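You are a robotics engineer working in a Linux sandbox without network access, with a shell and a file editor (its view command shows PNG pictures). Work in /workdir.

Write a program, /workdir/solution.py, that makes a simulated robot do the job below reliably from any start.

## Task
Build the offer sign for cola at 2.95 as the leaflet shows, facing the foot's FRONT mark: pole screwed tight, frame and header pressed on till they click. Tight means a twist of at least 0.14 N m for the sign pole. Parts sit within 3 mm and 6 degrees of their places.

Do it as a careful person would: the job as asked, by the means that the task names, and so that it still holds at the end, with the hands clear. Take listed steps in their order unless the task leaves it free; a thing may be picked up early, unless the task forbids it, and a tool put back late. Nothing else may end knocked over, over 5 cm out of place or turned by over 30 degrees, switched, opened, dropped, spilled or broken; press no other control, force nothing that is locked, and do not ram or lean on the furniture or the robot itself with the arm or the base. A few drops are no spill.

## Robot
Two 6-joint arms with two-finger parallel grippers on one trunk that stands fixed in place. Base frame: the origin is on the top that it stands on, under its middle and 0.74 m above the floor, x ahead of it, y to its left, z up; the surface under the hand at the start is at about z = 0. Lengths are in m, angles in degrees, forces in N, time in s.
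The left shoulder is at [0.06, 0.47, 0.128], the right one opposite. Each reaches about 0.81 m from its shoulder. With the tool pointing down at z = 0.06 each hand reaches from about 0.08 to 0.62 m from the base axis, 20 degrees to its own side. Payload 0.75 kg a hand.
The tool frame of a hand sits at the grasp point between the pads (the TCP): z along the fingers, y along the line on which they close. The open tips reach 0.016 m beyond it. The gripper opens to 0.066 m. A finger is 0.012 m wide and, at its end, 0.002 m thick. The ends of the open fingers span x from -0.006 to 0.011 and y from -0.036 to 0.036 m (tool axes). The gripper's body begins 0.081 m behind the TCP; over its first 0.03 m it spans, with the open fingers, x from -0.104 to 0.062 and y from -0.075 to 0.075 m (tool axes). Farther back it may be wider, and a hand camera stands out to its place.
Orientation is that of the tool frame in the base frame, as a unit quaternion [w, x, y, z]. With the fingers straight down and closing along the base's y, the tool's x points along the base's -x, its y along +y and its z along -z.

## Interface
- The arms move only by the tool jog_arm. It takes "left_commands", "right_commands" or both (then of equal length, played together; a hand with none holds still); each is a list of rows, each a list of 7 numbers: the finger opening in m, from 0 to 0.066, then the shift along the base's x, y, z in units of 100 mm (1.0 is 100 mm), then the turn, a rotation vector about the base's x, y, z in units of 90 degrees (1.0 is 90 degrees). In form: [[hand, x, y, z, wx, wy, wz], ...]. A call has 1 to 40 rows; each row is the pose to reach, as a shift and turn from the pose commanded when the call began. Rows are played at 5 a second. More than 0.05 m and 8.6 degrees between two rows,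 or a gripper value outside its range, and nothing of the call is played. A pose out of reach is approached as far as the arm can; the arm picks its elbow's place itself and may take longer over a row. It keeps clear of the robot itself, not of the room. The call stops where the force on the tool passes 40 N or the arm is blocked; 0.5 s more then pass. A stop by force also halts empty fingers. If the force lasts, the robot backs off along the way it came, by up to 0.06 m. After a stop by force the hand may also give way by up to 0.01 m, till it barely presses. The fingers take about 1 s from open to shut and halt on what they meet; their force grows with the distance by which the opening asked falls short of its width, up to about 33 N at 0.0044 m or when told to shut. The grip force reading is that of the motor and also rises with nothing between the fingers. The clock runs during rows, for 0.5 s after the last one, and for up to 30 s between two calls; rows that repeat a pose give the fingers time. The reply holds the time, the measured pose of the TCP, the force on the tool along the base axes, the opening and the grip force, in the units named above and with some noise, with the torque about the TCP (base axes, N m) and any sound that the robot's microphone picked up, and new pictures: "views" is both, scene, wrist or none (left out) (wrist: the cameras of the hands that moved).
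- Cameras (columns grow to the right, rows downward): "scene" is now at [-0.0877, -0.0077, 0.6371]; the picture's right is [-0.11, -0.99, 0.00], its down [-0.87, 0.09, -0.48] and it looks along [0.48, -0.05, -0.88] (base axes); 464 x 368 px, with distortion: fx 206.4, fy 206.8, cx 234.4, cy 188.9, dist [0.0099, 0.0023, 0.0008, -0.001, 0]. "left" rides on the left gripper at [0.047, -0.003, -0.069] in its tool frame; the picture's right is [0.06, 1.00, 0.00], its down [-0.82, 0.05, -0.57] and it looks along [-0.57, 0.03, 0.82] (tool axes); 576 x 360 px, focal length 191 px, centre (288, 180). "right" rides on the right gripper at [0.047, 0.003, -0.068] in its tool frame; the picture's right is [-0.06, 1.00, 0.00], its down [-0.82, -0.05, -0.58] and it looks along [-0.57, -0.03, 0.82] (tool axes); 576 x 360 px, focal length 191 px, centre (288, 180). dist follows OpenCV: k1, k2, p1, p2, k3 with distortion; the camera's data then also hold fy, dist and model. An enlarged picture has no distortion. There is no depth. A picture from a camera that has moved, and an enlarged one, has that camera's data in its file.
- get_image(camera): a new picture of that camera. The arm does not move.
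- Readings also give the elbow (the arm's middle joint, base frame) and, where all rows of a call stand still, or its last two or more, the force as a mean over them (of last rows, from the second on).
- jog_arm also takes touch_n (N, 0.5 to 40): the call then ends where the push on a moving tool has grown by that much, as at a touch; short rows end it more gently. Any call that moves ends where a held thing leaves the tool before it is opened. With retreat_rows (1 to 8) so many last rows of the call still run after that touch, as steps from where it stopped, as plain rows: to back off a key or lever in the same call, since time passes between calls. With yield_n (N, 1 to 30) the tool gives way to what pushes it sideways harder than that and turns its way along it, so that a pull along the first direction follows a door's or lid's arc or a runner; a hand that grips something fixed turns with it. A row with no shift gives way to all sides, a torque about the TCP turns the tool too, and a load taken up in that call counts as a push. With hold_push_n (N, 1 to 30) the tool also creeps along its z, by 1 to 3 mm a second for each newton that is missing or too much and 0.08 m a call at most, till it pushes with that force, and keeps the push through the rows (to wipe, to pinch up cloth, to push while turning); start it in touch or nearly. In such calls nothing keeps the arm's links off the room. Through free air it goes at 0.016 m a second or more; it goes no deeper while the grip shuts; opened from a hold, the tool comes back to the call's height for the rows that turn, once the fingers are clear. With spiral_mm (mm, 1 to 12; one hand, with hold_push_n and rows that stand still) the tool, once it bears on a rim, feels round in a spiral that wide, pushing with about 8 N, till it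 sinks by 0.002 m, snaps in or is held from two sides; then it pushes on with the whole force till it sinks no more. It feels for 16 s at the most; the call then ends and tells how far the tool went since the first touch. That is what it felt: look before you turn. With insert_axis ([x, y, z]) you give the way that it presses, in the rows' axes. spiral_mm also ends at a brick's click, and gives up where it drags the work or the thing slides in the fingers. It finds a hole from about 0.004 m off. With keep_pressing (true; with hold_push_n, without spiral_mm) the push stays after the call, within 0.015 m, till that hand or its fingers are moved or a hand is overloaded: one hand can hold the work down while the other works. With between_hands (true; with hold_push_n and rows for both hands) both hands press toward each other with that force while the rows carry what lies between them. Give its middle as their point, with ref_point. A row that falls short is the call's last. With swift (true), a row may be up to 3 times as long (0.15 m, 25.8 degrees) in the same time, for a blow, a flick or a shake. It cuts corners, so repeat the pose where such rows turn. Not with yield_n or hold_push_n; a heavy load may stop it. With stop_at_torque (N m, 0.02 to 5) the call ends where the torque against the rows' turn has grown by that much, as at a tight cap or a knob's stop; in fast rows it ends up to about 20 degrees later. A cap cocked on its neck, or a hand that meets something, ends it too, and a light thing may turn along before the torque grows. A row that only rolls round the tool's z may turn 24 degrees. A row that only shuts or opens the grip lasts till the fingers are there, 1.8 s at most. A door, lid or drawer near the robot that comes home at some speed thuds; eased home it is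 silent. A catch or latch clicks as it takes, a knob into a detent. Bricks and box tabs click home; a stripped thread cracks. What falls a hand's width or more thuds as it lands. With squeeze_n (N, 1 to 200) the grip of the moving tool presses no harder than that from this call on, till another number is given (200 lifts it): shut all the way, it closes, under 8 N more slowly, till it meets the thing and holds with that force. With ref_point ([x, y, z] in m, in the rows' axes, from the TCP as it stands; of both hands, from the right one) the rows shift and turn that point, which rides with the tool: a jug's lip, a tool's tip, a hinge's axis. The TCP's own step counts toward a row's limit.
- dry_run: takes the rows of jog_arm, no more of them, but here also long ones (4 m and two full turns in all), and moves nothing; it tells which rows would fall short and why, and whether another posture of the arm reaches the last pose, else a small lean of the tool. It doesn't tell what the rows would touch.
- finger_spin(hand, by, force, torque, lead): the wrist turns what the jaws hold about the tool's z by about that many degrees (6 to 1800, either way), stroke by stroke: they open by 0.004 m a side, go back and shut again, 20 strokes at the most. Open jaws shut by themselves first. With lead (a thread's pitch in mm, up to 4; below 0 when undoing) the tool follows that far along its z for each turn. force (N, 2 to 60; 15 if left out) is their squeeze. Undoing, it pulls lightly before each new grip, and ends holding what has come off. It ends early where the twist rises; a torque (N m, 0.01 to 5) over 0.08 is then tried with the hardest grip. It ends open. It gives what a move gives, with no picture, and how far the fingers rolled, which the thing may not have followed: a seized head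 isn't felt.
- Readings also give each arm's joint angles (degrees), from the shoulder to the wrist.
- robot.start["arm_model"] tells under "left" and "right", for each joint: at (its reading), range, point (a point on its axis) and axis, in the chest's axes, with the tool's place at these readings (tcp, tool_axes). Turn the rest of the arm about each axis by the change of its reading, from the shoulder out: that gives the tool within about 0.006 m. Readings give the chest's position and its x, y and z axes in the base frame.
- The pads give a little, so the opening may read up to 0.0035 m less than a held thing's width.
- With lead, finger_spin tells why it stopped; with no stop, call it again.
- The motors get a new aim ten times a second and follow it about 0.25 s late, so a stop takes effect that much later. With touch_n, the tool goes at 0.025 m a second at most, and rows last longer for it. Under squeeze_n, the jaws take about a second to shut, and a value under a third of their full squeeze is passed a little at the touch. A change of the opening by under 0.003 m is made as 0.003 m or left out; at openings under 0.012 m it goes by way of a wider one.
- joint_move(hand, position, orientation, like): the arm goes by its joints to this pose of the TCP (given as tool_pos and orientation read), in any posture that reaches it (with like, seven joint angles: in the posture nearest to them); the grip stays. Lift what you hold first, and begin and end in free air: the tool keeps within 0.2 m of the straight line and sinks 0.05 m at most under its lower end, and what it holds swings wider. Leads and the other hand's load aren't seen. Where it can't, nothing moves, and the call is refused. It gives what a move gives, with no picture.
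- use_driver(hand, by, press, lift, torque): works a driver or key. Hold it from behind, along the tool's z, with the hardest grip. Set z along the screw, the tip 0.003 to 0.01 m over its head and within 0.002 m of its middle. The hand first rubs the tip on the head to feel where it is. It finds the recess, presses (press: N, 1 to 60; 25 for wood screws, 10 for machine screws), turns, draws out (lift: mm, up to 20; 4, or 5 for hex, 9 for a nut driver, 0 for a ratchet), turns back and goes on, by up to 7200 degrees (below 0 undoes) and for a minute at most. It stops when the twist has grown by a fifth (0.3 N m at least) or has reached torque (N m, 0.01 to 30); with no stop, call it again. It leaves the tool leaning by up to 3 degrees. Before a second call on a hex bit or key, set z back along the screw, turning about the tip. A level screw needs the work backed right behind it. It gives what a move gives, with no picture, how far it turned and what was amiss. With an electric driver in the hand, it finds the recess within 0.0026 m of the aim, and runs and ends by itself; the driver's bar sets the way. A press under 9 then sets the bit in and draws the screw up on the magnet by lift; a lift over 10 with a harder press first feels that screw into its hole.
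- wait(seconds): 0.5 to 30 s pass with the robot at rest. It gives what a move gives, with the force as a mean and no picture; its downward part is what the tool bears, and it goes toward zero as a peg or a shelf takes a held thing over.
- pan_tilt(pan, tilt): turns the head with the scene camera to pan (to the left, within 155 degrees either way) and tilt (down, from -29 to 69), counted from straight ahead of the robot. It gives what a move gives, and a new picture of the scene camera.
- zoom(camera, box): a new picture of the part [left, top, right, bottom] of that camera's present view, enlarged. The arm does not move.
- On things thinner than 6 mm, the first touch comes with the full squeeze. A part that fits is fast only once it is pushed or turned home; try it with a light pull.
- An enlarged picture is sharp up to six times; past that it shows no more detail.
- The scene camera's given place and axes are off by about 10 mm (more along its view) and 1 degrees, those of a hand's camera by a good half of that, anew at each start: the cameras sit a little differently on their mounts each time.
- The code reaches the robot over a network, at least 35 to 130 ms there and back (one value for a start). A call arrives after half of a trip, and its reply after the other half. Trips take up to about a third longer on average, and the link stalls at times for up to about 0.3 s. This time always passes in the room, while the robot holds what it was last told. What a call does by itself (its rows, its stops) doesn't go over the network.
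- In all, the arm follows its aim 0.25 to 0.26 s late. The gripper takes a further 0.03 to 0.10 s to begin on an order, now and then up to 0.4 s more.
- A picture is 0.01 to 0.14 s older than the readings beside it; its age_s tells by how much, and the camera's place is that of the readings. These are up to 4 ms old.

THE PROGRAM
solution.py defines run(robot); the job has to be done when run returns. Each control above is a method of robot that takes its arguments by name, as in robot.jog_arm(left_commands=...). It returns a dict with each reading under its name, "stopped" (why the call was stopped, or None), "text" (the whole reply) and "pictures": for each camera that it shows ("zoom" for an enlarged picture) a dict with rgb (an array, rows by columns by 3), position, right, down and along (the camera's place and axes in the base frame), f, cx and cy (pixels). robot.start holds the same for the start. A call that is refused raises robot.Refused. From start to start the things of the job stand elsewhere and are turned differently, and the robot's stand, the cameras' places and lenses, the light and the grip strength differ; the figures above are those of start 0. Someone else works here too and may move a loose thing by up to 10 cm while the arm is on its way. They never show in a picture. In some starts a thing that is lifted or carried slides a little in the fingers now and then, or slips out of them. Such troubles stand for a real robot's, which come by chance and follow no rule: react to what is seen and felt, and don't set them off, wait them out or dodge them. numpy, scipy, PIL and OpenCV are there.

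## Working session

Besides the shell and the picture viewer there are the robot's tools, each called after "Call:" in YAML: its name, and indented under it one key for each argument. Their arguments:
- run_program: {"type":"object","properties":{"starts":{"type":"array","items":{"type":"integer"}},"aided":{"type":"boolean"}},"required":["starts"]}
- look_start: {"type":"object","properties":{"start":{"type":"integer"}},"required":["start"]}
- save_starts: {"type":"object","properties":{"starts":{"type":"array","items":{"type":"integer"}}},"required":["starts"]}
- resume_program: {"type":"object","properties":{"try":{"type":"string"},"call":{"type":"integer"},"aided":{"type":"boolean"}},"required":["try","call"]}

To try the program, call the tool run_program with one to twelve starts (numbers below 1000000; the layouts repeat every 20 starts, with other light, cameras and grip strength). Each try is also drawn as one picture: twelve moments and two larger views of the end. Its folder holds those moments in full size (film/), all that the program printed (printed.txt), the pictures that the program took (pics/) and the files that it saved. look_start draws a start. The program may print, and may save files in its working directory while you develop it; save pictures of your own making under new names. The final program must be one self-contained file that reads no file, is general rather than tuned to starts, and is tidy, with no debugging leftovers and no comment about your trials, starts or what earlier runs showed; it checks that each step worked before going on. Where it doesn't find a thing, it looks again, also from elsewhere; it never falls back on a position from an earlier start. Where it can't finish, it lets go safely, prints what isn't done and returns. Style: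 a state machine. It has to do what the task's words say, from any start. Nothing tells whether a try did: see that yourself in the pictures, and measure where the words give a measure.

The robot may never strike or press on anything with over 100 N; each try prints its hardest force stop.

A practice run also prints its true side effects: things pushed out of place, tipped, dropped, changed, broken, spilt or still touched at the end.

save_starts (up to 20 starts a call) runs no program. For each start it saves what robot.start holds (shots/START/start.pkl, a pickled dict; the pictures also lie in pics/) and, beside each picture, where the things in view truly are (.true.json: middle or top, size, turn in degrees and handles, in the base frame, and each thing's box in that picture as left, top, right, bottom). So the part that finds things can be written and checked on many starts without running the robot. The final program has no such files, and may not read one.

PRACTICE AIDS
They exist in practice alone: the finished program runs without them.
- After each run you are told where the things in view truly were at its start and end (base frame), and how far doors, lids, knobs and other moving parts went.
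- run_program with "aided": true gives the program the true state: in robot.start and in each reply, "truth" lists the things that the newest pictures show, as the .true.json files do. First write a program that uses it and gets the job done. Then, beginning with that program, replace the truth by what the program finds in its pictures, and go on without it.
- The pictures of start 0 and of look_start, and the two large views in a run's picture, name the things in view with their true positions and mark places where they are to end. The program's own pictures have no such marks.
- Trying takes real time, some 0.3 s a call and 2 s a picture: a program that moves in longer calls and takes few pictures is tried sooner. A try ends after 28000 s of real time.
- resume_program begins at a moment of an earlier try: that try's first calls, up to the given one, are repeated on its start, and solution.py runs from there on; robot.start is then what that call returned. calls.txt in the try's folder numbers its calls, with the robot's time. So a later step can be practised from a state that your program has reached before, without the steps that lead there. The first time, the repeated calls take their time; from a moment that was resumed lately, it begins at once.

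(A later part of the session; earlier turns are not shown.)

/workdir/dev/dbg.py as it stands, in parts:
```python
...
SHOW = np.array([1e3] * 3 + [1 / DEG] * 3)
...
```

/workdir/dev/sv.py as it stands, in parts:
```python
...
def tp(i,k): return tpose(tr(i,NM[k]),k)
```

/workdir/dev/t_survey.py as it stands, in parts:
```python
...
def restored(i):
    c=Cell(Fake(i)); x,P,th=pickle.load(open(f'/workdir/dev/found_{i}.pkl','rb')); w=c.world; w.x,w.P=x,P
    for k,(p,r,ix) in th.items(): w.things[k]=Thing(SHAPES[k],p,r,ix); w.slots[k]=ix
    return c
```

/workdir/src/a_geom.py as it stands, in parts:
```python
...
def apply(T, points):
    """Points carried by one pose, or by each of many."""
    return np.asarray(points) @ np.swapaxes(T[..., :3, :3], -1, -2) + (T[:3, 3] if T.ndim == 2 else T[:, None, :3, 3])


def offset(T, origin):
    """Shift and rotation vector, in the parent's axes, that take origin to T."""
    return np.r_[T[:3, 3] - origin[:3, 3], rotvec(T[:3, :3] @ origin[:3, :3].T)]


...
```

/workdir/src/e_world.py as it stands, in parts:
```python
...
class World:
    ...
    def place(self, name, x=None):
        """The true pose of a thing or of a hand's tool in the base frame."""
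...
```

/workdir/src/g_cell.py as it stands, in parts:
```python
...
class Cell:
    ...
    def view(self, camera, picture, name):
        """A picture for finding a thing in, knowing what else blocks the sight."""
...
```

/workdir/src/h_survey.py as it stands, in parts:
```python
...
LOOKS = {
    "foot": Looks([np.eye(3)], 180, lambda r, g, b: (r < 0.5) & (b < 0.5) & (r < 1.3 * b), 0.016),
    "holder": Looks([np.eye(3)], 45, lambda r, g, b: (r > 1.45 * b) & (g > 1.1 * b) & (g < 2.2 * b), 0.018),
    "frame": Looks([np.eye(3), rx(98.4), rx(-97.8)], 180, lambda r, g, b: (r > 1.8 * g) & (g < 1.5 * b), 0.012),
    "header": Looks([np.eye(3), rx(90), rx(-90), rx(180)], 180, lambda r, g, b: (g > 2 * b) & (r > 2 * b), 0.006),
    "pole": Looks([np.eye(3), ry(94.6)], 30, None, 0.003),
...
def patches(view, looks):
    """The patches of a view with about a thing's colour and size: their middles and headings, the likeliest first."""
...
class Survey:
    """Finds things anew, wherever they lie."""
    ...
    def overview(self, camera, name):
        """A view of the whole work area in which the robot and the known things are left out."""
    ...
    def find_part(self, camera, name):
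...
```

```bash
cd /workdir; cat src/g_cell.py src/h_survey.py
```

```text
# ---------------------------------------------------------------- moving and looking

RUN_UP = np.array([1, -1.5, -1.5, 1.5, 1.5, 3]) * DEG
STIFFNESS = np.array([250, 280, 185, 45, 45, 10])
PARKED = {"left": at(340, 470, 260, DOWN), "right": at(340, -470, 260, DOWN)}


class Trouble(Exception):
    """A step did not work."""


class Cell:
    """The robot's controls in terms of true poses."""

    def __init__(self, robot):
        self.robot, self.world, self.readings = robot, World(), dict(robot.start)
        self.lens = dict(robot.start["pictures"])
        self.command = {hand: self.reading(hand) for hand in HANDS}
        self.lead = {hand: np.array([0.2, -0.6, 1.4, -1.1, -1.4, 0]) * DEG for hand in HANDS}
        self.opening = {hand: 0.066 for hand in HANDS}
        self.nominal = {hand: inv(self.reading(hand)) @ read_camera(self.lens[hand]) for hand in HANDS}
        self.nominal["scene"] = read_camera(self.lens["scene"])
        self.take(robot.start)

    def reading(self, hand):
        w, x, y, z = self.readings[hand + "_orientation"]
        return pose(self.readings[hand + "_tool_pos"], Rotation.from_quat([x, y, z, w]).as_matrix())

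    def width(self, hand):
        return self.readings[hand + "_width"]

    def take(self, reply):
        self.readings.update(reply)
        for hand in HANDS:
            if hand + "_tool_pos" in reply:
                self.world.joints[hand] = joints_for(hand, self.reading(hand))
        return reply

    def call(self, control, **arguments):
        return self.take(getattr(self.robot, control)(**arguments))

    def posture(self, hand):
        return self.world.joints[hand] + self.world.x[self.world.zero[hand]]

    def aim(self, hand, q):
        """The command that brings the joints truly to these angles."""
        return tool_at(hand, q - self.world.x[self.world.zero[hand]] + self.lead[hand])

    def play(self, hand, poses, **options):
        """Commands these poses, one a row."""
        for first in range(0, len(poses), 40):
            part = poses[first:first + 40]
            rows = [[self.opening[hand], *map(float, offset(T, self.command[hand]) / np.repeat([0.1, np.pi / 2], 3))] for T in part]
            reply = self.call("jog_arm", **{hand + "_commands": rows}, **options)
            self.command[hand] = self.reading(hand) if reply["stopped"] else part[-1]
            if reply["stopped"]:
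                break
        return reply

    def follow(self, hand, poses, shift, angle=4 * DEG, **options):
        """Passes through poses at a pace of so many metres and radians a row, starting and ending softly."""
        poses = [self.command[hand], *poses]
        steps = np.array([offset(B, A) for A, B in zip(poses, poses[1:])])
        cost = np.maximum(np.linalg.norm(steps[:, :3], axis=1) / shift, np.linalg.norm(steps[:, 3:], axis=1) / angle)
        cost = np.r_[0, np.cumsum(cost + 1e-9)]
        pace = np.ones(int(cost[-1]) + 2)
        pace[[0, -1]] = 0.5
        rows = []
        for c in np.cumsum(pace) / pace.sum() * cost[-1]:
            i = min(np.searchsorted(cost, c) - 1, len(steps) - 1)
            rows.append(moved(poses[i], steps[i] * (c - cost[i]) / (cost[i + 1] - cost[i])))
        return self.play(hand, rows, **options)

    def go(self, hand, joints, shift, angle=4 * DEG):
        if self.follow(hand, self.aim(hand, np.array(joints)), shift, angle)["stopped"]:
            raise Trouble(f"the {hand} arm was stopped")

    def line(self, hand, T, pace=0.012):
        self.go(hand, [joints_for(hand, T)], pace)

    def travel(self, hand, T):
        """Takes the tool to a pose by a free path."""
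        space = self.space(hand)
        route = space.path(self.posture(hand), joints_for(hand, T))
        if route is None:
            raise Trouble(f"the {hand} arm has no free way")
        pace = 0.7 if self.world.carried(hand) else 1
        self.world.loosen(hand, np.abs(route[-1] - route[0]).max())
        self.go(hand, np.vstack([space.sweep(a, b) for a, b in zip(route, route[1:])]), 0.04 * pace, 7.5 * DEG * pace)

    def park(self, hand):
        if np.linalg.norm(offset(self.world.place(hand), PARKED[hand])[:3]) > 0.03:
            self.travel(hand, PARKED[hand])

    def arrive(self, hand, T, way, tolerance, point=np.eye(4), tries=4):
        """Comes to a pose through a free one, till a point of the tool is within the tolerance in its own axes.

        Each try runs up from the same side, so that the joints' friction repeats and can be allowed for.
        """
        goal, free = joints_for(hand, T), joints_for(hand, way)
        for attempt in range(tries):
            leave = [free] if self.world.place(hand)[:3, 2] @ offset(self.world.place(hand), way)[:3] > 0.005 else []
            self.go(hand, [*leave, free + RUN_UP, free, goal], 0.01, 2 * DEG)
            error = offset(inv(T @ point) @ self.world.place(hand) @ point, np.eye(4))
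            if (np.abs(error) <= tolerance).all() or attempt == tries - 1:
                return error
            gain = 1 if (np.abs(error) > 3 * tolerance).any() else 0.7
            self.lead[hand] = np.clip(self.lead[hand] + gain * (goal - self.posture(hand)), -4 * DEG, 4 * DEG)

    def push(self, hand, T, force):
        """Commands a pose and so much beyond it as the soft joints need to push there with this force."""
        q = joints_for(hand, T)
        slope = (tool_at(hand, q + 1e-6 * np.eye(6))[:, :3, 3] - T[:3, 3]) / 1e-6
        return self.follow(hand, [self.aim(hand, q + slope @ force / STIFFNESS)], 0.003)

    def grip(self, hand, opening, **options):
        self.opening[hand] = float(opening)
        self.play(hand, [self.command[hand]] * 2, **options)
        return self.width(hand)

    def arm(self, hand):
        return arm_boxes(hand, self.posture(hand), self.width(hand))

    def solids(self, without=()):
        """The fixtures and the things that stand about."""
        world = self.world
        return FIXTURES + [(world.place(name), thing.shape.hull) for name, thing in world.things.items()
                           if len(thing.shape.hull) and not {*without, *HANDS} & {*world.lineage(name)}]

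    def space(self, hand):
        """The room that an arm has with what it carries."""
        world, other = self.world, OTHER[hand]
        load = [apply(world.relative(name), skin(SHAPES[name].hull, 0.012)) for name in world.carried(hand)]
        solids = self.solids() + self.arm(other) + [(world.place(name), SHAPES[name].hull) for name in world.carried(other)]
        return Space(hand, np.vstack([hand_points(self.width(hand)), *load]), solids)

    def turn_head(self, pan):
        self.lens["scene"] = self.call("pan_tilt", pan=pan, tilt=60)["pictures"]["scene"]
        self.nominal["scene"] = read_camera(self.lens["scene"])

    def picture(self, camera, points, margin):
        """An enlarged picture that holds these points; None where they are out of view."""
        lens = self.lens[camera]
        height, width = lens["rgb"].shape[:2]
        Q = apply(inv(self.world.camera(camera, self.nominal[camera])), points)
        Q = Q[Q[:, 2] > 0.02]
        if not len(Q):
            return None
        uv, border = Q[:, :2] / Q[:, 2:] * lens["f"] + [lens["cx"], lens["cy"]], margin * lens["f"] / Q[:, 2:]
        size = np.array([width, height])
        lo, hi = np.maximum((uv - border).min(0), 0), np.minimum((uv + border).max(0), size)
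        if (hi <= lo).any():
            return None
        half = size / 2 * np.clip(((hi - lo) / size).max(), 1 / 6, 0.99)
        middle = np.clip((lo + hi) / 2, half, size - half)
        picture = self.call("zoom", camera=camera, box=[*map(float, middle - half), *map(float, middle + half)])["pictures"]["zoom"]
        if camera in HANDS:
            self.world.joints[camera] = joints_for(camera, read_camera(picture) @ inv(self.nominal[camera]))
        return picture

    def view(self, camera, picture, name):
        """A picture for finding a thing in, knowing what else blocks the sight."""
        world = self.world
        blockers = [(thing.shape, world.place(other)) for other, thing in world.things.items()
                    if other != name and len(thing.shape.hull)]
        blockers += [(Shape(np.c_[boxes.reshape(-1, 6) / MM, np.zeros(len(boxes))]), T)
                     for hand in HANDS if hand != camera for T, boxes in self.arm(hand)]
        view = View(picture, world.camera(camera, self.nominal[camera]), blockers)
        if camera in HANDS and name in SHAPES:
            for side, shadow in itertools.product((-1, 1), FINGER_SHADOWS):
                view.cover(apply(world.place(camera), (shadow + [0, self.width(camera) / 2, 0]) * [1, side, 1]))
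        return view

    def sight(self, camera, name, spots=(), least=0.4):
        """Looks at a thing, closely at the given spots of it. Gives its pose as this camera sees it, or None."""
        world, shape = self.world, self.world.things[name].shape
        covariance = world.expect(name, camera, self.nominal[camera])[1]
        margin = 3 * np.sqrt(np.diag(covariance)[:3].max()) + 3 * MM
        corners = shape.corners if len(shape.hull) else np.array([end for wire in shape.wires for end in wire[:2]]) * MM
        pictures = [self.picture(camera, apply(world.place(name), points), margin + extra)
                    for points, extra in [(corners, 0)] + [(np.reshape(spot, (-1, 3)) * MM, 5 * MM) for spot in spots]]
        views = [self.view(camera, picture, name) for picture in pictures if picture is not None]
        return self.absorb(camera, name, views, least) if views else None

    def absorb(self, camera, name, views, least):
        """Fits a thing to views of it and, if it is there, learns from them."""
        world = self.world
        J, covariance = world.expect(name, camera, self.nominal[camera])
        fit = locate(views, world.things[name].shape, world.place(name), covariance)
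        if fit.quality < least:
            return None
        seen = inv(views[0].T) @ fit.T
        world.learn(name, J, covariance, fit)
        return world.camera(camera, self.nominal[camera]) @ seen

    def find_fingers(self, hand):
        """Learns where the hand's camera sits from its view of the fingertips."""
        self.world.put(hand + " fingers", fingers(self.width(hand)), hand, np.eye(4), spread(0.3, 0.2, 0.3, 0.3, 0.3, 0.2))
        return self.sight(hand, hand + " fingers", least=0.5) is not None


# ---------------------------------------------------------------- finding things on the table

AREA = np.array([(x, y, 0) for x in (0.02, 0.55) for y in (-0.5, 0.47)])
WIDE_PLACES = ((-40, 55), (40, 55))
NARROW_PLACES = ((-52, 0), (0, 0), (52, 0), (-30, -55), (30, -55))
NUMBERS = ("two", "three", "five", "seven", "nine")

# How a thing looks from afar: the ways it can rest, the step of the headings to try, its colour
# (as shares of the table's; None where only its contours show), and its area in m^2.
Looks = namedtuple("Looks", "rests step colour area")
LOOKS = {
    "foot": Looks([np.eye(3)], 180, lambda r, g, b: (r < 0.5) & (b < 0.5) & (r < 1.3 * b), 0.016),
    "holder": Looks([np.eye(3)], 45, lambda r, g, b: (r > 1.45 * b) & (g > 1.1 * b) & (g < 2.2 * b), 0.018),
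    "frame": Looks([np.eye(3), rx(98.4), rx(-97.8)], 180, lambda r, g, b: (r > 1.8 * g) & (g < 1.5 * b), 0.012),
    "header": Looks([np.eye(3), rx(90), rx(-90), rx(180)], 180, lambda r, g, b: (g > 2 * b) & (r > 2 * b), 0.006),
    "pole": Looks([np.eye(3), ry(94.6)], 30, None, 0.003),
    **{name: Looks([rx(90), rx(-90)], 30, None, 0.003) for name in ("cola", *NUMBERS)},
}


def resting(shape, R):
    """The pose in which a shape, so turned, rests on the table round the origin."""
    points = shape.ridges(2 * MM)[0] @ R.T
    middle = (points.min(0) + points.max(0)) / 2
    return pose([-middle[0], -middle[1], -min(points[:, 2].min(), 0) if R[2, 2] > 0.99 else -points[:, 2].min()], R)


def patches(view, looks):
    """The patches of a view with about a thing's colour and size: their middles and headings, the likeliest first."""
    if looks.colour:
        found = looks.colour(*np.moveaxis(view.image / np.median(view.image[view.mask > 0], axis=0), 2, 0))
    else:
        grey, known = view.image.mean(2), view.mask.astype(np.float32)
        ground = cv2.GaussianBlur(grey * known, (0, 0), 3) / (cv2.GaussianBlur(known, (0, 0), 3) + 1e-6)
        found = cv2.GaussianBlur(np.abs(grey - ground) * known, (0, 0), 1.5) > 0.022 * np.median(grey)
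    count, labels = cv2.connectedComponents(cv2.morphologyEx(found * view.mask, cv2.MORPH_CLOSE, np.ones((3, 3))))
    result = []
    for label_ in range(1, count):
        points = view.ground(np.argwhere(labels == label_)[:, ::-1], 0.015)
        middle, sight = points.mean(0), points.mean(0) - view.T[:3, 3]
        share = len(points) * (sight @ view.T[:3, 2]) ** 3 / (view.f ** 2 * abs(sight[2])) / looks.area
        if 0.2 < share < 3 and min(np.linalg.norm(middle - SHOULDER[hand]) for hand in HANDS) < 0.7 and middle[0] > -0.15:
            along = np.linalg.eigh(np.cov(points[:, :2].T))[1][:, 1]
            result.append((abs(np.log(share)), middle * [1, 1, 0], np.arctan2(along[1], along[0]) / DEG))
    return [patch[1:] for patch in sorted(result, key=lambda patch: patch[0])]


def wide_tiles(view, holder):
    """How purple (above 0) or green (below) the two wide places of the holder look."""
    faces = [[(x + dx, y - 2, z) for dx in range(-28, 29, 8) for z in (55, 62, 69)] for x, y in WIDE_PLACES]
    uv = view.project(apply(holder, np.array(faces) * MM))[0].astype(np.float32)
    r, g, b = np.moveaxis(cv2.remap(view.image, uv, None, cv2.INTER_LINEAR, borderMode=cv2.BORDER_REPLICATE) + 1, 2, 0)
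    return np.median(np.where(g > r, r - g, np.maximum(b - g, 0)) / (r + g + b), axis=1)


def evidence(view, name, fit):
    """How well a fitted pose explains the picture: by the outline and by the prints that face the camera."""
    total = fit.quality
    for design in SHAPES[name].prints:
        if unit(apply(inv(fit.T), view.T[:3, 3]) - design.points.mean(0)) @ design.normal > 0.25:
            total += 0.3 * (view.likeness(design, [fit.T])[0] - 0.35)
    if name == "holder":
        total += 2 * np.minimum(np.abs(wide_tiles(view, fit.T)), 0.1).sum()
    return total


class Survey:
    """Finds things anew, wherever they lie."""

    def __init__(self, cell):
        self.cell, self.world = cell, cell.world

    def lookouts(self):
        """Takes up one point of view after the other and gives its camera."""
        for hand in HANDS:
            self.cell.park(hand)
        yield "scene"
        for pan in (25, -25, 0):
            self.cell.turn_head(pan)
            yield "scene"
        for hand, side in zip(HANDS, (1, -1)):
            if not self.world.carried(hand):
                self.cell.travel(hand, at(230, side * 200, 240, DOWN))
                yield hand
                self.cell.park(hand)

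    def find(self, name):
        former = self.world.things.pop(name, None)
        riders = {other: self.world.things.pop(other) for other in self.world.riders(name)}
        try:
            for camera in self.lookouts():
                if self.find_leaflet(camera) if name == "leaflet" else self.find_part(camera, name):
                    return
            raise Trouble(f"the {name} was not found")
        finally:
            self.world.things.update(riders)
            if former:
                self.world.things.setdefault(name, former)

    def find_leaflet(self, camera):
        view = self.cell.view(camera, self.cell.picture(camera, np.vstack([AREA, AREA + [0.2, 0, 0.3]]), 0), "leaflet")
        design, random = SHAPES["leaflet"].prints[0], np.random.default_rng(0)
        best = np.array([450, 0, -90])
        for reach, count in (((250, 450, 30), 30000), ((20, 20, 8), 2000), ((6, 6, 3), 2000)):
            tries = best + random.uniform(-1, 1, (count, 3)) * reach
            scores = np.concatenate([view.likeness(design, [at(x, y, 0, rz(yaw)) for x, y, yaw in part])
                                     for part in np.split(tries, count // 2000)])
            best = tries[scores.argmax()]
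        if scores.max() > 0.6:
            self.world.put("leaflet", SHAPES["leaflet"], None, at(*best[:2], 0, rz(best[2])), spread(10, 10, 1, 1, 1, 2))
        return scores.max() > 0.6

    def overview(self, camera, name):
        """A view of the whole work area in which the robot and the known things are left out."""
        view = self.cell.view(camera, self.cell.picture(camera, AREA, 0), name)
        arms = [solid for hand in HANDS if hand != camera for solid in self.cell.arm(hand)]
        for T, boxes in self.cell.solids() + arms:
            for box in boxes + np.array([-4, 4]) * MM:
                corners = apply(T, list(itertools.product(*box)))
                if view.project(corners)[1].min() > 0.05:
                    view.cover(corners)
        return view

    def find_part(self, camera, name):
        cell, world, shape, looks = self.cell, self.world, SHAPES[name], LOOKS[name]
        size = np.ptp(shape.corners, axis=0).max()
        sigma, best = spread(0.1 * size / MM, 0.1 * size / MM, 0.3, 0.3, 0.3, min(0.4 * looks.step, 12)), (0,)
        for middle, heading in patches(self.overview(camera, name), looks)[:4]:
            view = cell.view(camera, cell.picture(camera, middle[None] + [0, 0, 0.02], size / 2 + 0.035), name)
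            for R in looks.rests:
                upright = name == "pole" and R[2, 2] > 0.99
                for yaw in [0] if upright else range(0, 360, looks.step):
                    world.put(name, shape, None, pose(middle, rz(heading + yaw)) @ resting(shape, R), sigma)
                    fit = locate([view], shape, world.place(name), world.expect(name, camera, cell.nominal[camera])[1])
                    best = max(best, (evidence(view, name, fit), fit.T, R, view), key=lambda option: option[0])
            if best[0] > 0.55:
                break
        if best[0] < 0.3:
            world.things.pop(name, None)
            return False
        _, T, R, view = best
        T = T @ inv(resting(shape, R))
        world.put(name, shape, None, pose([*T[:2, 3], 0], rz(yaw_of(T))) @ resting(shape, R), sigma)
        cell.absorb(camera, name, [view], 0)
        return True

    def read_tiles(self):
        """Tells which tile stands in which place of the holder."""
        cell, world = self.cell, self.world
        for camera in self.lookouts():
            holder = world.place("holder")
            picture = cell.picture(camera, apply(holder, SHAPES["holder"].corners * [1, 1, 3.5]), 0.01)
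            if picture is None:
                continue
            view = cell.view(camera, picture, "holder")
            shifts = list(itertools.product(range(-4, 5), range(-8, 9)))
            scores = np.array([[view.likeness(SHAPES[name].prints[0], [holder @ at(x + dx, y, 10 + dz) for dx, dz in shifts]).max()
                                for x, y in NARROW_PLACES] for name in NUMBERS])
            order = max(itertools.permutations(range(5)), key=lambda order: scores[range(5), order].sum())
            purple = wide_tiles(view, holder)
            if scores[range(5), order].min() > 0.6 and np.ptp(purple) > 0.05:
                places = [WIDE_PLACES[purple.argmax()], WIDE_PLACES[purple.argmin()], *(NARROW_PLACES[i] for i in order)]
                for name, (x, y) in zip(("cola", "tea", *NUMBERS), places):
                    world.put(name, SHAPES[name], "holder", at(x, y, 10), spread(0.5, 0.3, 0.3, 1, 0.5, 0.5))
                return
        raise Trouble("the tiles could not be told apart")
```

```bash
cd /workdir; cat dev/t_survey.py dev/sv.py dev/dbg.py dev/mk.py dev/lib.py dev/mont.py
```

```text
exec(open('/workdir/dev/sv.py').read())
class Fake:
    def __init__(s,i):
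        s.d=SV[i]; st=pickle.load(open(f'/workdir/shots/{i}/start.pkl','rb')); s.start={**st,**s.d['readings'],'pictures':st['pictures']}; s.n=0
    def zoom(s,camera,box):
        s.n+=1
        L=s.start['pictures']['scene']; f=L['f']*464/(box[2]-box[0]); cx=(L['cx']-box[0])*f/L['f']; cy=(L['cy']-box[1])*f/L['f']
        U,V=np.meshgrid(np.arange(464)+.5,np.arange(368)+.5); x,y=(U-cx)/f,(V-cy)/f
        out=np.zeros((368,464,3),np.uint8)
        for p in sorted((s.d[k] for k in('raw','area','far','foot','pole','frame','header','holder') if k in s.d),key=lambda p:p['f']):
            if p['f']>1.6*f: continue
            uv=np.float32(np.dstack([x*p['f']+p['cx']-.5,y*p['f']+p['cy']-.5])); ok=(uv>=0).all(2)&(uv[...,0]<463)&(uv[...,1]<367)
            if ok.mean()>.6 or p is s.d['raw']: out[ok]=cv2.remap(p['rgb'],uv,None,cv2.INTER_CUBIC,borderMode=cv2.BORDER_REPLICATE)[ok]
        return dict(pictures=dict(zoom={**L,'rgb':out,'f':f,'cx':cx,'cy':cy}))
    def pan_tilt(s,**k): raise Trouble('pan')
_ev=evidence; EV=[]
def evidence(view,name,fit):
    e=_ev(view,name,fit); EV.append((e,fit.quality,fit.T)); return e
if __name__=='__main__':
  for i in map(int,sys.argv[1:]):
    c=Cell(Fake(i)); s=Survey(c); t0=time.time(); print('== start',i)
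    for n in('leaflet','foot','holder','frame','header','tiles','pole'):
        EV.clear(); t1=time.time()
        try: s.read_tiles() if n=='tiles' else s.find(n)
        except Trouble as e: print('  ',n,'FAILED',[round(e[0],2) for e in EV]); continue
        if n=='tiles': print('   tiles',[(k,*(c.world.relative(k)[:2,3]*1e3).round().astype(int).tolist()) for k in('cola','two','nine','five')]); continue
        if n=='leaflet':
            t=tr(i,n); T=pose([*t['centre'][:2],0],rz(t['yaw']))@at(0,-96.5) if t else np.eye(4)
        else: T=tp(i,n)
        E=c.world.place(n); e=offset(E,T)*SHOW
        if n=='pole': e[3:]=np.cross(T[:3,2],E[:3,2])/DEG; e[3]+=0 if T[:3,2]@E[:3,2]>0 else 180
        other=[x[0] for x in EV if (np.abs(offset(x[2],E)[3:]).max()>20*DEG if n!='pole' else x[2][:3,2]@E[:3,2]<.9)]
        print('  ',n,e.round(0),'best %.2f q %.2f next %.2f'%(*max([x[:2] for x in EV],default=(0,0)),max(other,default=0)),'n',len(EV),'%.1fs'%(time.time()-t1))
    pickle.dump((c.world.x,c.world.P,{k:(t.parent,t.reference,t.index) for k,t in c.world.things.items()}),open(f'/workdir/dev/found_{i}.pkl','wb'))
def restored(i):
    c=Cell(Fake(i)); x,P,th=pickle.load(open(f'/workdir/dev/found_{i}.pkl','rb')); w=c.world; w.x,w.P=x,P
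    for k,(p,r,ix) in th.items(): w.things[k]=Thing(SHAPES[k],p,r,ix); w.slots[k]=ix
    return c
exec(open('/workdir/dev/lib.py').read())
SV={i:pickle.load(open(glob.glob(f'/workdir/runs/01[89]_start{i}/survey.pkl')[0],'rb')) for i in range(20)}
def tr(i,n):
    return {t['name']:t for t in SV[i]['truth']}.get(n)
def vw(i,k):
    p=SV[i][k]; return View(p,read_camera(p))
def rect(v,T,x0,x1,z0,z1,res):
    xs=np.arange(x0,x1,res)+res/2; zs=np.arange(z1,z0,-res)-res/2
    X,Z=np.meshgrid(xs,zs)
    uv=v.project(apply(T,np.stack([X,0*X,Z],-1).reshape(-1,3)*MM))[0].reshape(*X.shape,2).astype(np.float32)
    return cv2.remap(v.rgb,uv,None,cv2.INTER_CUBIC)
NM={'foot':'sign foot','pole':'sign pole','frame':'price frame','header':'sign header','holder':'tile holder','cola':'cola tile','tea':'tea tile',**{k:f'number {k} tile' for k in('two','nine','five','three','seven')}}
def tpose(t,k):
    R=rz(t['yaw'])
    if t['tilt']>45:
        R={'pole':R@ry(95),'frame':R@rx(99),'header':R@rz(180)@rx(-90)}[k]
    return pose(t['centre'],R)@pose([0,0,-t['size'][2]/2])
def tp(i,k): return tpose(tr(i,NM[k]),k)


# ---- development harness
import pickle, time
from PIL import Image
np.set_printoptions(precision=2, suppress=True, linewidth=200)
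SHOW = np.array([1e3] * 3 + [1 / DEG] * 3)
LOG = []
def draw(view, shape, T):
    im = (255 * (view.rgb / 255.) ** 0.7).astype(np.uint8).copy()
    im[view.mask == 0] = im[view.mask == 0] * 0.7
    pts, uv, depth, n, l, kind = view.outline(shape, T, MM)
    for (u, v), k in zip(uv, kind):
        cv2.circle(im, (int(u * 16), int(v * 16)), 10, [(0, 255, 255), (0, 0, 255), (0, 255, 0), (255, 0, 255)][k], -1, cv2.LINE_AA, 4)
    return im
def _inspect(self, camera, name, views, fit, cov):
    shape = self.world.things[name].shape; E = self.world.place(name); e = offset(fit.T, E)
    n = len(LOG)
    print(f'  #{n} {camera} sees {name}: q {fit.quality:.2f} off', e * SHOW, 'chi %.1f' % (e @ np.linalg.solve(cov, e)), 'sd', np.sqrt(np.diag(np.linalg.inv(np.linalg.inv(cov) + fit.information))) * SHOW)
    Image.fromarray(np.hstack([draw(v, shape, fit.T) for v in views])).save(f'fit_{n:03d}_{camera}_{name.replace(" ", "_")}.jpg', quality=88)
    pickle.dump((camera, name, [(v.rgb, v.f, v.centre, v.T, v.mask) for v in views], [([k for k, t in self.world.things.items() if t.shape is s][0], U) for s, U in views[0].blockers], E, cov, fit.T), open(f'fit_{n:03d}.pkl', 'wb'))
Cell.inspect = _inspect
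_call = Cell.call
TRUTH = {}
def _logged(self, control, **k):
    r = _call(self, control, **k); LOG.append(control)
    for t in r.get('truth', []): TRUTH[t['name']] = t
    extra = [l for l in r['text'].split('\n') if not l.startswith(('t:', 'left_', 'right_', 'chest', 'head', 'left joints', 'right joints')) and 'times; it has' not in l]
    extra = [l for l in extra if l != 'taken' and l != r['stopped']]
    if extra or r['stopped']: print(f'  #{len(LOG)} {control} t={r.get("t")} stopped={r["stopped"]} | ' + ' | '.join(extra)[:400])
    return r
Cell.call = _logged
NAMES = {'foot': ('sign foot', FOOT), 'pole': ('sign pole', POLE), 'frame': ('price frame', FRAME), 'header': ('sign header', HEADER), 'holder': ('tile holder', HOLDER),
         'cola': ('cola tile', WIDE_TILE), 'tea': ('tea tile', WIDE_TILE), **{k: (f'number {k} tile', NARROW_TILE) for k in ('two', 'nine', 'five', 'three', 'seven')}}
def true_pose(t, shape):
    return pose(t['centre'], rz(t['yaw'])) @ pose([0, 0, -t['size'][2] / 2])
def from_truth(c, truth=None):
    for t in truth or c.robot.start['truth']: TRUTH[t['name']] = t
    for k, (n, shape) in NAMES.items():
        if n in TRUTH:
            T = true_pose(TRUTH[n], shape)
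            if abs(T[2, 3]) < 0.002: T[2, 3] = 0
            c.world.put(k, shape, None, T, spread(1, 1, 0.2, 0.1, 0.1, 1))
    if 'leaflet' in TRUTH:
        t = TRUTH['leaflet']; c.world.put('leaflet', Shape(hull=[(-210, 210, -97 + 48 * i, 97, 0, 66 * (i + 1)) for i in range(4)]), None, pose([*t['centre'][:2], 0], rz(t['yaw'])), spread(1, 1, 1, 1, 1, 1))
def state(c, h, tag=''):
    r = c.readings
    print(f'{tag} #{len(LOG)} t={r["t"]} {h} tool', c.world.place(h)[:3, 3] * 1e3, 'lag', offset(c.reading(h), c.command[h]) * SHOW, 'F', r[h + '_force'], 'M', r[h + '_torque'], 'w', r[h + '_width'], r[h + '_finger_force'])
def truth(c, *names):
    c.call('get_image', camera='scene')
    print('  truth', {n: (TRUTH[NAMES[n][0]]['centre'], TRUTH[NAMES[n][0]]['yaw'], TRUTH[NAMES[n][0]]['tilt']) for n in names})
def keep(c, tag):
    d = {k: v for k, v in c.__dict__.items() if k != 'robot'}
    w = c.world; shapes = {id(s): k for k, (n, s) in NAMES.items()}
    pickle.dump((dict(command=c.command, opening=c.opening, nominal=c.nominal, lens=c.lens, readings={k: v for k, v in c.readings.items() if k != 'pictures'}), w.x, w.P, w.joints,
                 {n: (t.shape.__dict__ | {'samples': {}}, t.parent, t.reference, t.index) for n, t in w.things.items()}), open(f'state_{tag}.pkl', 'wb'))
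    print('KEPT', tag, 'at call', len(LOG))
def restore(robot, blob):
    import base64, zlib
    d, x, P, joints, things = pickle.loads(zlib.decompress(base64.b64decode(blob)))
    c = Cell.__new__(Cell); c.robot = robot; c.world = World(); c.__dict__.update(d); c.heard = ''
    c.lens = {k: v | {'rgb': np.zeros(v['rgb'])} for k, v in c.lens.items()}
    c.world.x, c.world.P, c.world.joints = x, P, joints
    for n, (sd, *rest) in things.items():
        s = Shape.__new__(Shape); s.__dict__.update(sd); c.world.things[n] = Thing(NAMES[n][1] if n in NAMES else s, *rest)
    return c
"""mk.py experiment.py [state.pkl]: builds solution.py from src, the harness and an experiment"""
import sys,glob,pickle,base64,zlib
s=''.join(open(f).read() for f in sorted(glob.glob('/workdir/src/[a-y]_*.py')))+open('/workdir/dev/dbg.py').read()
if len(sys.argv)>2:
    st=pickle.load(open(sys.argv[2],'rb'))
    st[0]['lens']={k:v|{'rgb':v['rgb'].shape} for k,v in st[0]['lens'].items()}
    s+='\nBLOB=%r\n'%base64.b64encode(zlib.compress(pickle.dumps(st))).decode()
open('/workdir/solution.py','w').write(s+open(sys.argv[1]).read())
import glob,pickle,sys,time
for f in sorted(glob.glob('/workdir/src/[a-y]_*.py')): exec(compile(open(f).read(),f,'exec'))
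from PIL import Image
np.set_printoptions(precision=3,suppress=True,linewidth=200)
def q2R(q): return Rotation.from_quat([*q[1:],q[0]]).as_matrix()
def sheet(ims,cols=3,out='/workdir/pics/m.png'):
    h=max(i.shape[0] for i in ims);w=max(i.shape[1] for i in ims)
    W=np.zeros((h*((len(ims)+cols-1)//cols),w*cols,3),np.uint8)
    for k,i in enumerate(ims): W[k//cols*h:k//cols*h+i.shape[0],k%cols*w:k%cols*w+i.shape[1]]=i
    Image.fromarray(W).save(out)
def gam(im,g=0.6): return (255*(im/255.)**g).astype(np.uint8)
SHOW = np.array([1e3] * 3 + [1 / DEG] * 3)
SH=SHAPES
def loadfit(run,n):
    cam,name,vs,bl,E,cov,T=pickle.load(open(glob.glob(f'/workdir/runs/{run}*/fit_{n:03d}.pkl')[0],'rb'))
    V=[]
    for rgb,f,c,Tc,mask in vs:
        v=View(dict(rgb=rgb,f=f,cx=c[0]+.5,cy=c[1]+.5),Tc,[(SH[k],U) for k,U in bl if k in SH]);v.mask=mask;V.append(v)
    return V,bl,E,cov,T
def draw(view,items,scale=1,box=None,g=.7):
    im=cv2.resize(gam(view.rgb,g),None,fx=scale,fy=scale,interpolation=cv2.INTER_CUBIC)
    for shape,T in items:
        pts,uv,depth,n,l,kind=view.outline(shape,T,MM)
        for (u,v),k in zip((uv+.5)*scale-.5,kind): cv2.circle(im,(int(u*16),int(v*16)),14,[(0,255,255),(0,0,255),(0,255,0),(255,0,255)][k],-1,cv2.LINE_AA,4)
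    return im if box is None else im[box[1]*scale:box[3]*scale,box[0]*scale:box[2]*scale]
import sys,glob
from PIL import Image, ImageDraw
def mont(files,out,cols=3,scale=1.0,gamma=1.0):
    ims=[Image.open(f).convert('RGB') for f in files]
    w=int(max(i.width for i in ims)*scale);h=int(max(i.height for i in ims)*scale)
    W=Image.new('RGB',(w*cols,h*((len(ims)+cols-1)//cols)))
    for k,(i,f) in enumerate(zip(ims,files)):
        i=i.resize((int(i.width*scale),int(i.height*scale)),Image.LANCZOS)
        if gamma!=1: i=i.point(lambda v:255*(v/255)**gamma)
        ImageDraw.Draw(i).text((3,3),f.split('/')[-1],fill=(0,255,0))
        W.paste(i,((k%cols)*w,(k//cols)*h))
    W.save(out)
if __name__=='__main__':
    a=sys.argv
    mont(a[4:],'/workdir/pics/m.png',int(a[1]),float(a[2]),float(a[3]))
```

```bash
cd /workdir; cat dev/p8.py dev/p9.py | head -220; ls runs | tail -8
```

```text
def run(robot):
    c=restore(robot,BLOB); w=c.world; h='right'; name='two'; slot=at(-5.1,0,18)
    c.inspect=lambda *a:None
    for dx,dy in ((0,1),(0,-1),(0,1.8),(0,-1.8),(1.3,0),(-1.3,0),(2,0),(-2,0),(0,2.6),(0,-2.6),(0,0)):
        w.doubt(name,spread(.5,.3,1,1,1,.5)); w.doubt('foot',spread(.5,.5,0,0,0,.3)); w.doubt('frame',spread(0,0,0,0,0,1))
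        c.sight(h,name,least=.2); G=w.relative(name)
        F=c.sight(h,'frame',[(0,0,62)])
        def rel(): return (offset(inv(F@slot)@w.place(name),np.eye(4))*SHOW).round(1)
        print('== try',dx,dy,'in hand',(offset(G,inv(at(0,0,68,G[:3,:3].T.round())))*SHOW).round(1),'frame',(offset(F,np.eye(4))*SHOW).round(1))
        for z in (51,48.5,46.5,45,42,39,36,33):
            c.nudge(h,F@slot@at(dx,dy,z)@inv(G)); 
            if z<47: print('   ',z,rel(),c.readings[h+'_force'])
            if z<40 and (rel()[2]<38 or rel()[2]-z>8): break
        for k in range(3):
            if rel()[2]<53: c.nudge(h,pose([0,0,(57-rel()[2])*MM])@w.place(h))
def run(robot):
    c=Cell(robot); w=c.world; h='left'
    rng=np.random.default_rng(1)
    def err(T): return offset(w.place(h),T)*SHOW
    for name,P in (('far',(330,40,215)),('mid',(280,90,215))):
        T0=at(*P,rz(30)@DOWN)
        c.travel(h,pose([0,0,.03])@T0)
        for label,back,n in (('z only',None,4),('joint 4 rows',(1,-1.5,-1.5,1.5,1.5,3),4),('joint 8 rows',(1,-1.5,-1.5,1.5,1.5,3),8),('joint2 4 rows',(1,-2.5,1.5,1.5,1.5,3),4)):
            print('==',name,label)
            lag=np.zeros(6)
            for i in range(6):
                T=moved(T0,np.r_[rng.normal(0,1,3)*MM,0,0,0]) if i>2 else T0
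                q=joints_for(h,T)
                b=np.array(back)*DEG if back else joints_for(h,pose([0,0,.025])@T)-q
                c.follow(h,[tool_at(h,q+lag+b)],.015,4*DEG)
                c.play(h,[tool_at(h,q+lag+b*(1-(k+1)/n)) for k in range(n)])
                e=w.joints[h]-q
                print('  ',err(T),'joints',e/DEG,'lag',lag/DEG)
                lag-=e*(1 if i==0 else .7)
019_start13
019_start14
019_start15
019_start16
019_start17
019_start18
019_start19
020_start6
```

```bash
cd /workdir; export OMP_NUM_THREADS=1 OPENBLAS_NUM_THREADS=1
python3 - <<'E'
import re
s=open('src/h_survey.py').read()
s=s.replace("""        found = cv2.GaussianBlur(np.abs(grey - ground) * known, (0, 0), 1.5) > 0.022 * np.median(grey)
    count, labels = cv2.connectedComponents(cv2.morphologyEx(found * view.mask, cv2.MORPH_CLOSE, np.ones((3, 3))))
""","""        busy = cv2.GaussianBlur(np.abs(grey - ground) * known, (0, 0), 1.5) > 0.022 * np.median(grey)
        disc = cv2.getStructuringElement(cv2.MORPH_ELLIPSE, (9, 9))
        found = cv2.morphologyEx(cv2.morphologyEx(busy * view.mask, cv2.MORPH_CLOSE, disc[2:-2, 2:-2]), cv2.MORPH_OPEN, disc) > 0
    count, labels = cv2.connectedComponents(cv2.morphologyEx(found * view.mask, cv2.MORPH_CLOSE, np.ones((3, 3))))
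""")
open('src/h_survey.py','w').write(s)
E
cat > dev/t_pole.py <<'E'
src=open('/workdir/dev/t_survey.py').read().replace("if __name__=='__main__':","if 0:")
exec(src)
ims=[]
for i in map(int,sys.argv[1:]):
    c=restored(i); c.world.things.pop('pole',None); s=Survey(c)
    v=s.overview('scene','pole'); P=patches(v,LOOKS['pole']); T=tp(i,'pole'); m=apply(T,[0,0,.03])
    print(i,[(int(np.linalg.norm((p[0]-m)[:2])*1e3)) for p in P],end=' ')
    EV.clear()
    ok=s.find_part('scene','pole')
    if ok:
        E=c.world.place('pole'); e=offset(E,T)*SHOW
        other=[x[0] for x in EV if x[2][:3,2]@E[:3,2]<.9 or np.linalg.norm(x[2][:3,3]-E[:3,3])>.015]
        print(e[:3].round(0),'dir %.2f'%(E[:3,2]@T[:3,2]),'best %.2f next %.2f n %d'%(max(x[0] for x in EV),max(other,default=0),len(EV)))
    else: print('none')
E
python3 dev/t_pole.py 0 1 2 3 4 5 6 7 8 9 > /tmp/a.txt & python3 dev/t_pole.py 10 11 12 13 14 15 16 17 18 19 > /tmp/b.txt; wait; cat /tmp/a.txt /tmp/b.txt
```

```text
0 [323, 19, 313, 491] [16. -4. -0.] dir 1.00 best 0.50 next 0.21 n 52
1 [27, 22] [ 1. -8. -0.] dir 1.00 best 0.48 next 0.26 n 26
2 [12, 976, 553] [ 0. 12. -0.] dir 1.00 best 0.49 next 0.37 n 39
3 [9, 101] [14. -5. -0.] dir 1.00 best 0.47 next 0.36 n 26
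4 [12] [-3.  0. -0.] dir 1.00 best 0.67 next 0.39 n 13
5 [157, 594, 25, 250, 357, 199] [-6. -9. -0.] dir 1.00 best 0.66 next 0.51 n 39
6 [9, 414] [ 2.  7. -0.] dir 1.00 best 0.45 next 0.20 n 26
7 [912, 8] [-1. -5. -0.] dir 1.00 best 0.51 next 0.32 n 26
8 [9, 417] [  6. -10.  -0.] dir 1.00 best 0.55 next 0.23 n 13
9 [6, 684, 350] [-0.  5. -0.] dir 1.00 best 0.45 next 0.30 n 39
10 [16, 362] [-35.  34.  -0.] dir 0.24 best 0.55 next 0.35 n 13
11 [427, 316, 446, 14, 267, 227] [-2.  1. -0.] dir 1.00 best 0.57 next 0.37 n 52
12 [417, 16, 360, 362, 164] [-7. -9. -0.] dir 1.00 best 0.53 next 0.34 n 52
13 [5, 323, 791] [-9. -1. -0.] dir 1.00 best 0.35 next 0.16 n 39
14 [13, 621] [-4.  3. -0.] dir 1.00 best 0.47 next 0.23 n 26
15 [7, 510] [ 1. -3. -0.] dir 1.00 best 0.45 next 0.17 n 26
16 [21, 131] [ 2. 13. -0.] dir 1.00 best 0.47 next 0.29 n 26
17 [9] [ 1. -8. -0.] dir 1.00 best 0.54 next 0.18 n 13
18 [5, 584, 848, 415] [ 6.  6. -0.] dir 1.00 best 0.36 next 0.33 n 52
19 [22] [ -4. -53.  -0.] dir 0.25 best 0.48 next 0.23 n 13
```

```bash
cd /workdir; cat dev/p4.py dev/p5.py dev/p6.py dev/p7.py | head -150
```

```text
def run(robot):
    c=restore(robot,BLOB); w=c.world; h='left'
    def rel(tag): state(c,h,tag)
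    def roll(deg,step=20,hold=0,**k):
        T=c.command[h]; n=int(abs(deg)/step)+1
        return c.play(h,[T@at(R=rz(deg*min(i+1,n)/n)) for i in range(n+hold)],**k)
    c.grip(h,0.06); rel('open')
    c.line(h,pose([0,0,0.07])@w.place(h)); truth(c,'foot','pole')
    w.put('foot',FOOT,None,true_pose(TRUTH['sign foot'],FOOT),spread(1,1,1,.2,.2,1)); w.put('pole',POLE,'foot',at(0,0,18),spread(.2,.2,.3,.3,.3,1))
    F=c.sight(h,'foot'); c.grip(h,0.045)
    def G(z): return pose(apply(F,[0,0,z*MM]),rz(yaw_of(w.place(h))+180)@DOWN)
    c.line(h,G(50)); F=c.sight(h,'foot'); print(c.settle(h,G(40),spread(.7,.7,2,.7,.7,5),at(z=16),tries=4)*SHOW)
    c.grip(h,0); rel('shut'); q0=w.joints[h][5]
    for k in range(24):
        r=roll(2.9,1,hold=2); print('roll %.1f lag %.2f'%((w.joints[h][5]-q0)/DEG,offset(c.reading(h),c.command[h])[5]/DEG),r[h+'_torque'],r[h+'_force'],r[h+'_width'])
        if k%4==3: truth(c,'pole','foot')
    keep(c,'d')
    c.line(h,pose([-0.05,0.06,0])@w.place(h)); rel('dragged'); truth(c,'pole','foot')
    c.grip(h,0.06);c.line(h,pose([0,0,0.09])@w.place(h))
def top(x,y,z,yaw=0,tilt=0): return at(x,y,z,rz(yaw)@DOWN@ry(tilt))
def best(c,h,Ts): return max(Ts,key=lambda T:ease(joints_for(h,T)))
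def run(robot):
    c=restore(robot,BLOB); w=c.world; h='left'; c.take(robot.start); c.command[h]=c.reading(h); c.opening[h]=0.06
    truth(c,'foot'); w.put('foot',FOOT,None,true_pose(TRUTH['sign foot'],FOOT),spread(1,1,1,.2,.2,1))
    g=max([top(0,0,22,y) for y in(0,180)],key=lambda g:min(ease(joints_for(h,w.place('frame')@g)),ease(joints_for(h,w.place('foot')@at(z=100)@g))+30))
    c.travel(h,w.place('frame')@at(z=110)@g); c.grip(h,0.045)
    T=c.sight(h,'frame',[(0,0,62),(80,0,62),(-80,0,62)])
    c.line(h,T@at(z=50)@g); T=c.sight(h,'frame'); 
    c.line(h,T@at(z=3)@g); print(c.settle(h,T@g,spread(2,1,3,.7,1,1),tries=3)*SHOW); state(c,h,'pre')
    c.grip(h,0); state(c,h,'shut'); w.hand_to('frame',h,spread(1,1,1,1,1,1))
    c.line(h,T@at(z=60)@g); c.sight(h,'frame',[(0,0,18),(60,0,40),(-60,0,40)]); print('in hand',offset(inv(w.relative('frame')),g)*SHOW)
    c.travel(h,w.place('foot')@at(z=125)@inv(w.relative('frame')))
    F=c.sight(h,'foot'); c.sight(h,'frame',[(0,0,18)]); print('in hand',offset(inv(w.relative('frame')),g)*SHOW)
    G=w.relative('frame')
    def rel(tag): state(c,h,tag); print('    frame in foot',offset(inv(F)@w.place('frame'),np.eye(4))*SHOW)
    c.line(h,F@at(z=104)@inv(G)); F=c.sight(h,'foot'); rel('hover'); keep(c,'e')
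    print(c.settle(h,F@at(z=97)@inv(G),spread(.6,.6,3,.7,.7,1),G)*SHOW); rel('hover'); truth(c,'frame','foot')
    for i in range(12):
        c.follow(h,[pose([0,0,-0.004])@c.command[h]],0.002,1); rel('down')
        if c.readings[h+'_force'][2]>30: break
    truth(c,'frame','foot'); c.sight(h,'frame',[(0,0,18)]); print('in hand',offset(inv(w.relative('frame')),g)*SHOW)
    keep(c,'f')
def run(robot):
    c=restore(robot,BLOB); w=c.world; h='left'
    F=w.place('foot'); G=w.relative('frame')
    def rel(tag): state(c,h,tag); print('    frame in foot',offset(inv(F)@w.place('frame'),np.eye(4))*SHOW)
    for z in (103,99,95,91):
        c.nudge(h,F@at(z=z)@inv(G)); rel('step')
    truth(c,'frame','foot')
    c.play(h,[c.command[h]]*3,hold_push_n=8,spiral_mm=4); rel('spiral'); truth(c,'frame','foot')
    for i in range(10):
        c.follow(h,[pose([0,0,-0.003])@c.command[h]],0.002,1); rel('down')
        if c.readings[h+'_force'][2]>30: break
    truth(c,'frame','foot')
    c.follow(h,[pose([0,0,0.025])@c.command[h]],0.004,1); rel('up'); keep(c,'f')
def top(x,y,z,yaw=0,tilt=0): return at(x,y,z,rz(yaw)@DOWN@ry(tilt))
def run(robot):
    c=restore(robot,BLOB); w=c.world; h='left'
    c.grip(h,0.045); w.put('frame',FRAME,'foot',at(z=80),spread(.3,.3,.5,.3,.3,2)); w.doubt('foot',spread(3,3,0,0,0,2))
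    c.nudge(h,pose([0,0,.09])@w.place(h),pace=.02); c.sight(h,'frame'); c.sight(h,'foot'); print('frame on foot',offset(w.relative('frame'),np.eye(4))*SHOW)
    c.travel(h,at(300,400,220,DOWN)); truth(c,'frame','foot')
    h='right'; name='two'; slot=at(-5.1,0,18)
    g=max([top(0,0,68,y) for y in(0,180)],key=lambda g:min(ease(joints_for(h,w.place(name)@g)),ease(joints_for(h,w.place('frame')@slot@at(z=50)@g))+30))
    c.grip(h,0.022); c.travel(h,w.place(name)@at(z=60)@g); c.sight(h,'holder'); T=c.sight(h,name,least=.2)
    c.nudge(h,T@at(z=25)@g); T=c.sight(h,name,least=.2)
    print(c.settle(h,T@g,spread(2,.7,2,.7,1,1),at(z=16),tries=3)*SHOW); state(c,h,'pre')
    c.grip(h,0); state(c,h,'shut'); w.hand_to(name,h,spread(1,1,1,1,1,1))
    c.nudge(h,T@at(z=75)@g); c.sight(h,name,[(16,0,66),(16,0,0)],least=.2); print('in hand',offset(inv(w.relative(name)),g)*SHOW)
    c.travel(h,w.place('frame')@slot@at(z=75)@inv(w.relative(name)))
    F=c.sight(h,'frame',[(0,0,62)]); c.sight(h,name,least=.2); print('in hand',offset(inv(w.relative(name)),g)*SHOW)
    G=w.relative(name)
    def rel(tag): state(c,h,tag); print('    tile in slot',offset(inv(F@slot)@w.place(name),np.eye(4))*SHOW)
    c.nudge(h,F@slot@at(z=58)@inv(G)); F=c.sight(h,'frame',[(0,0,62),(-20,0,62),(11,0,62)]); rel('hover'); keep(c,'g')
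    for z in (54,50,47,44,40,34,28):
        c.nudge(h,F@slot@at(z=z)@inv(G)); rel('step')
        if c.readings[h+'_force'][2]>10: break
    truth(c,name,'frame'); c.sight(h,name,least=.2); print('in hand',offset(inv(w.relative(name)),g)*SHOW)
```

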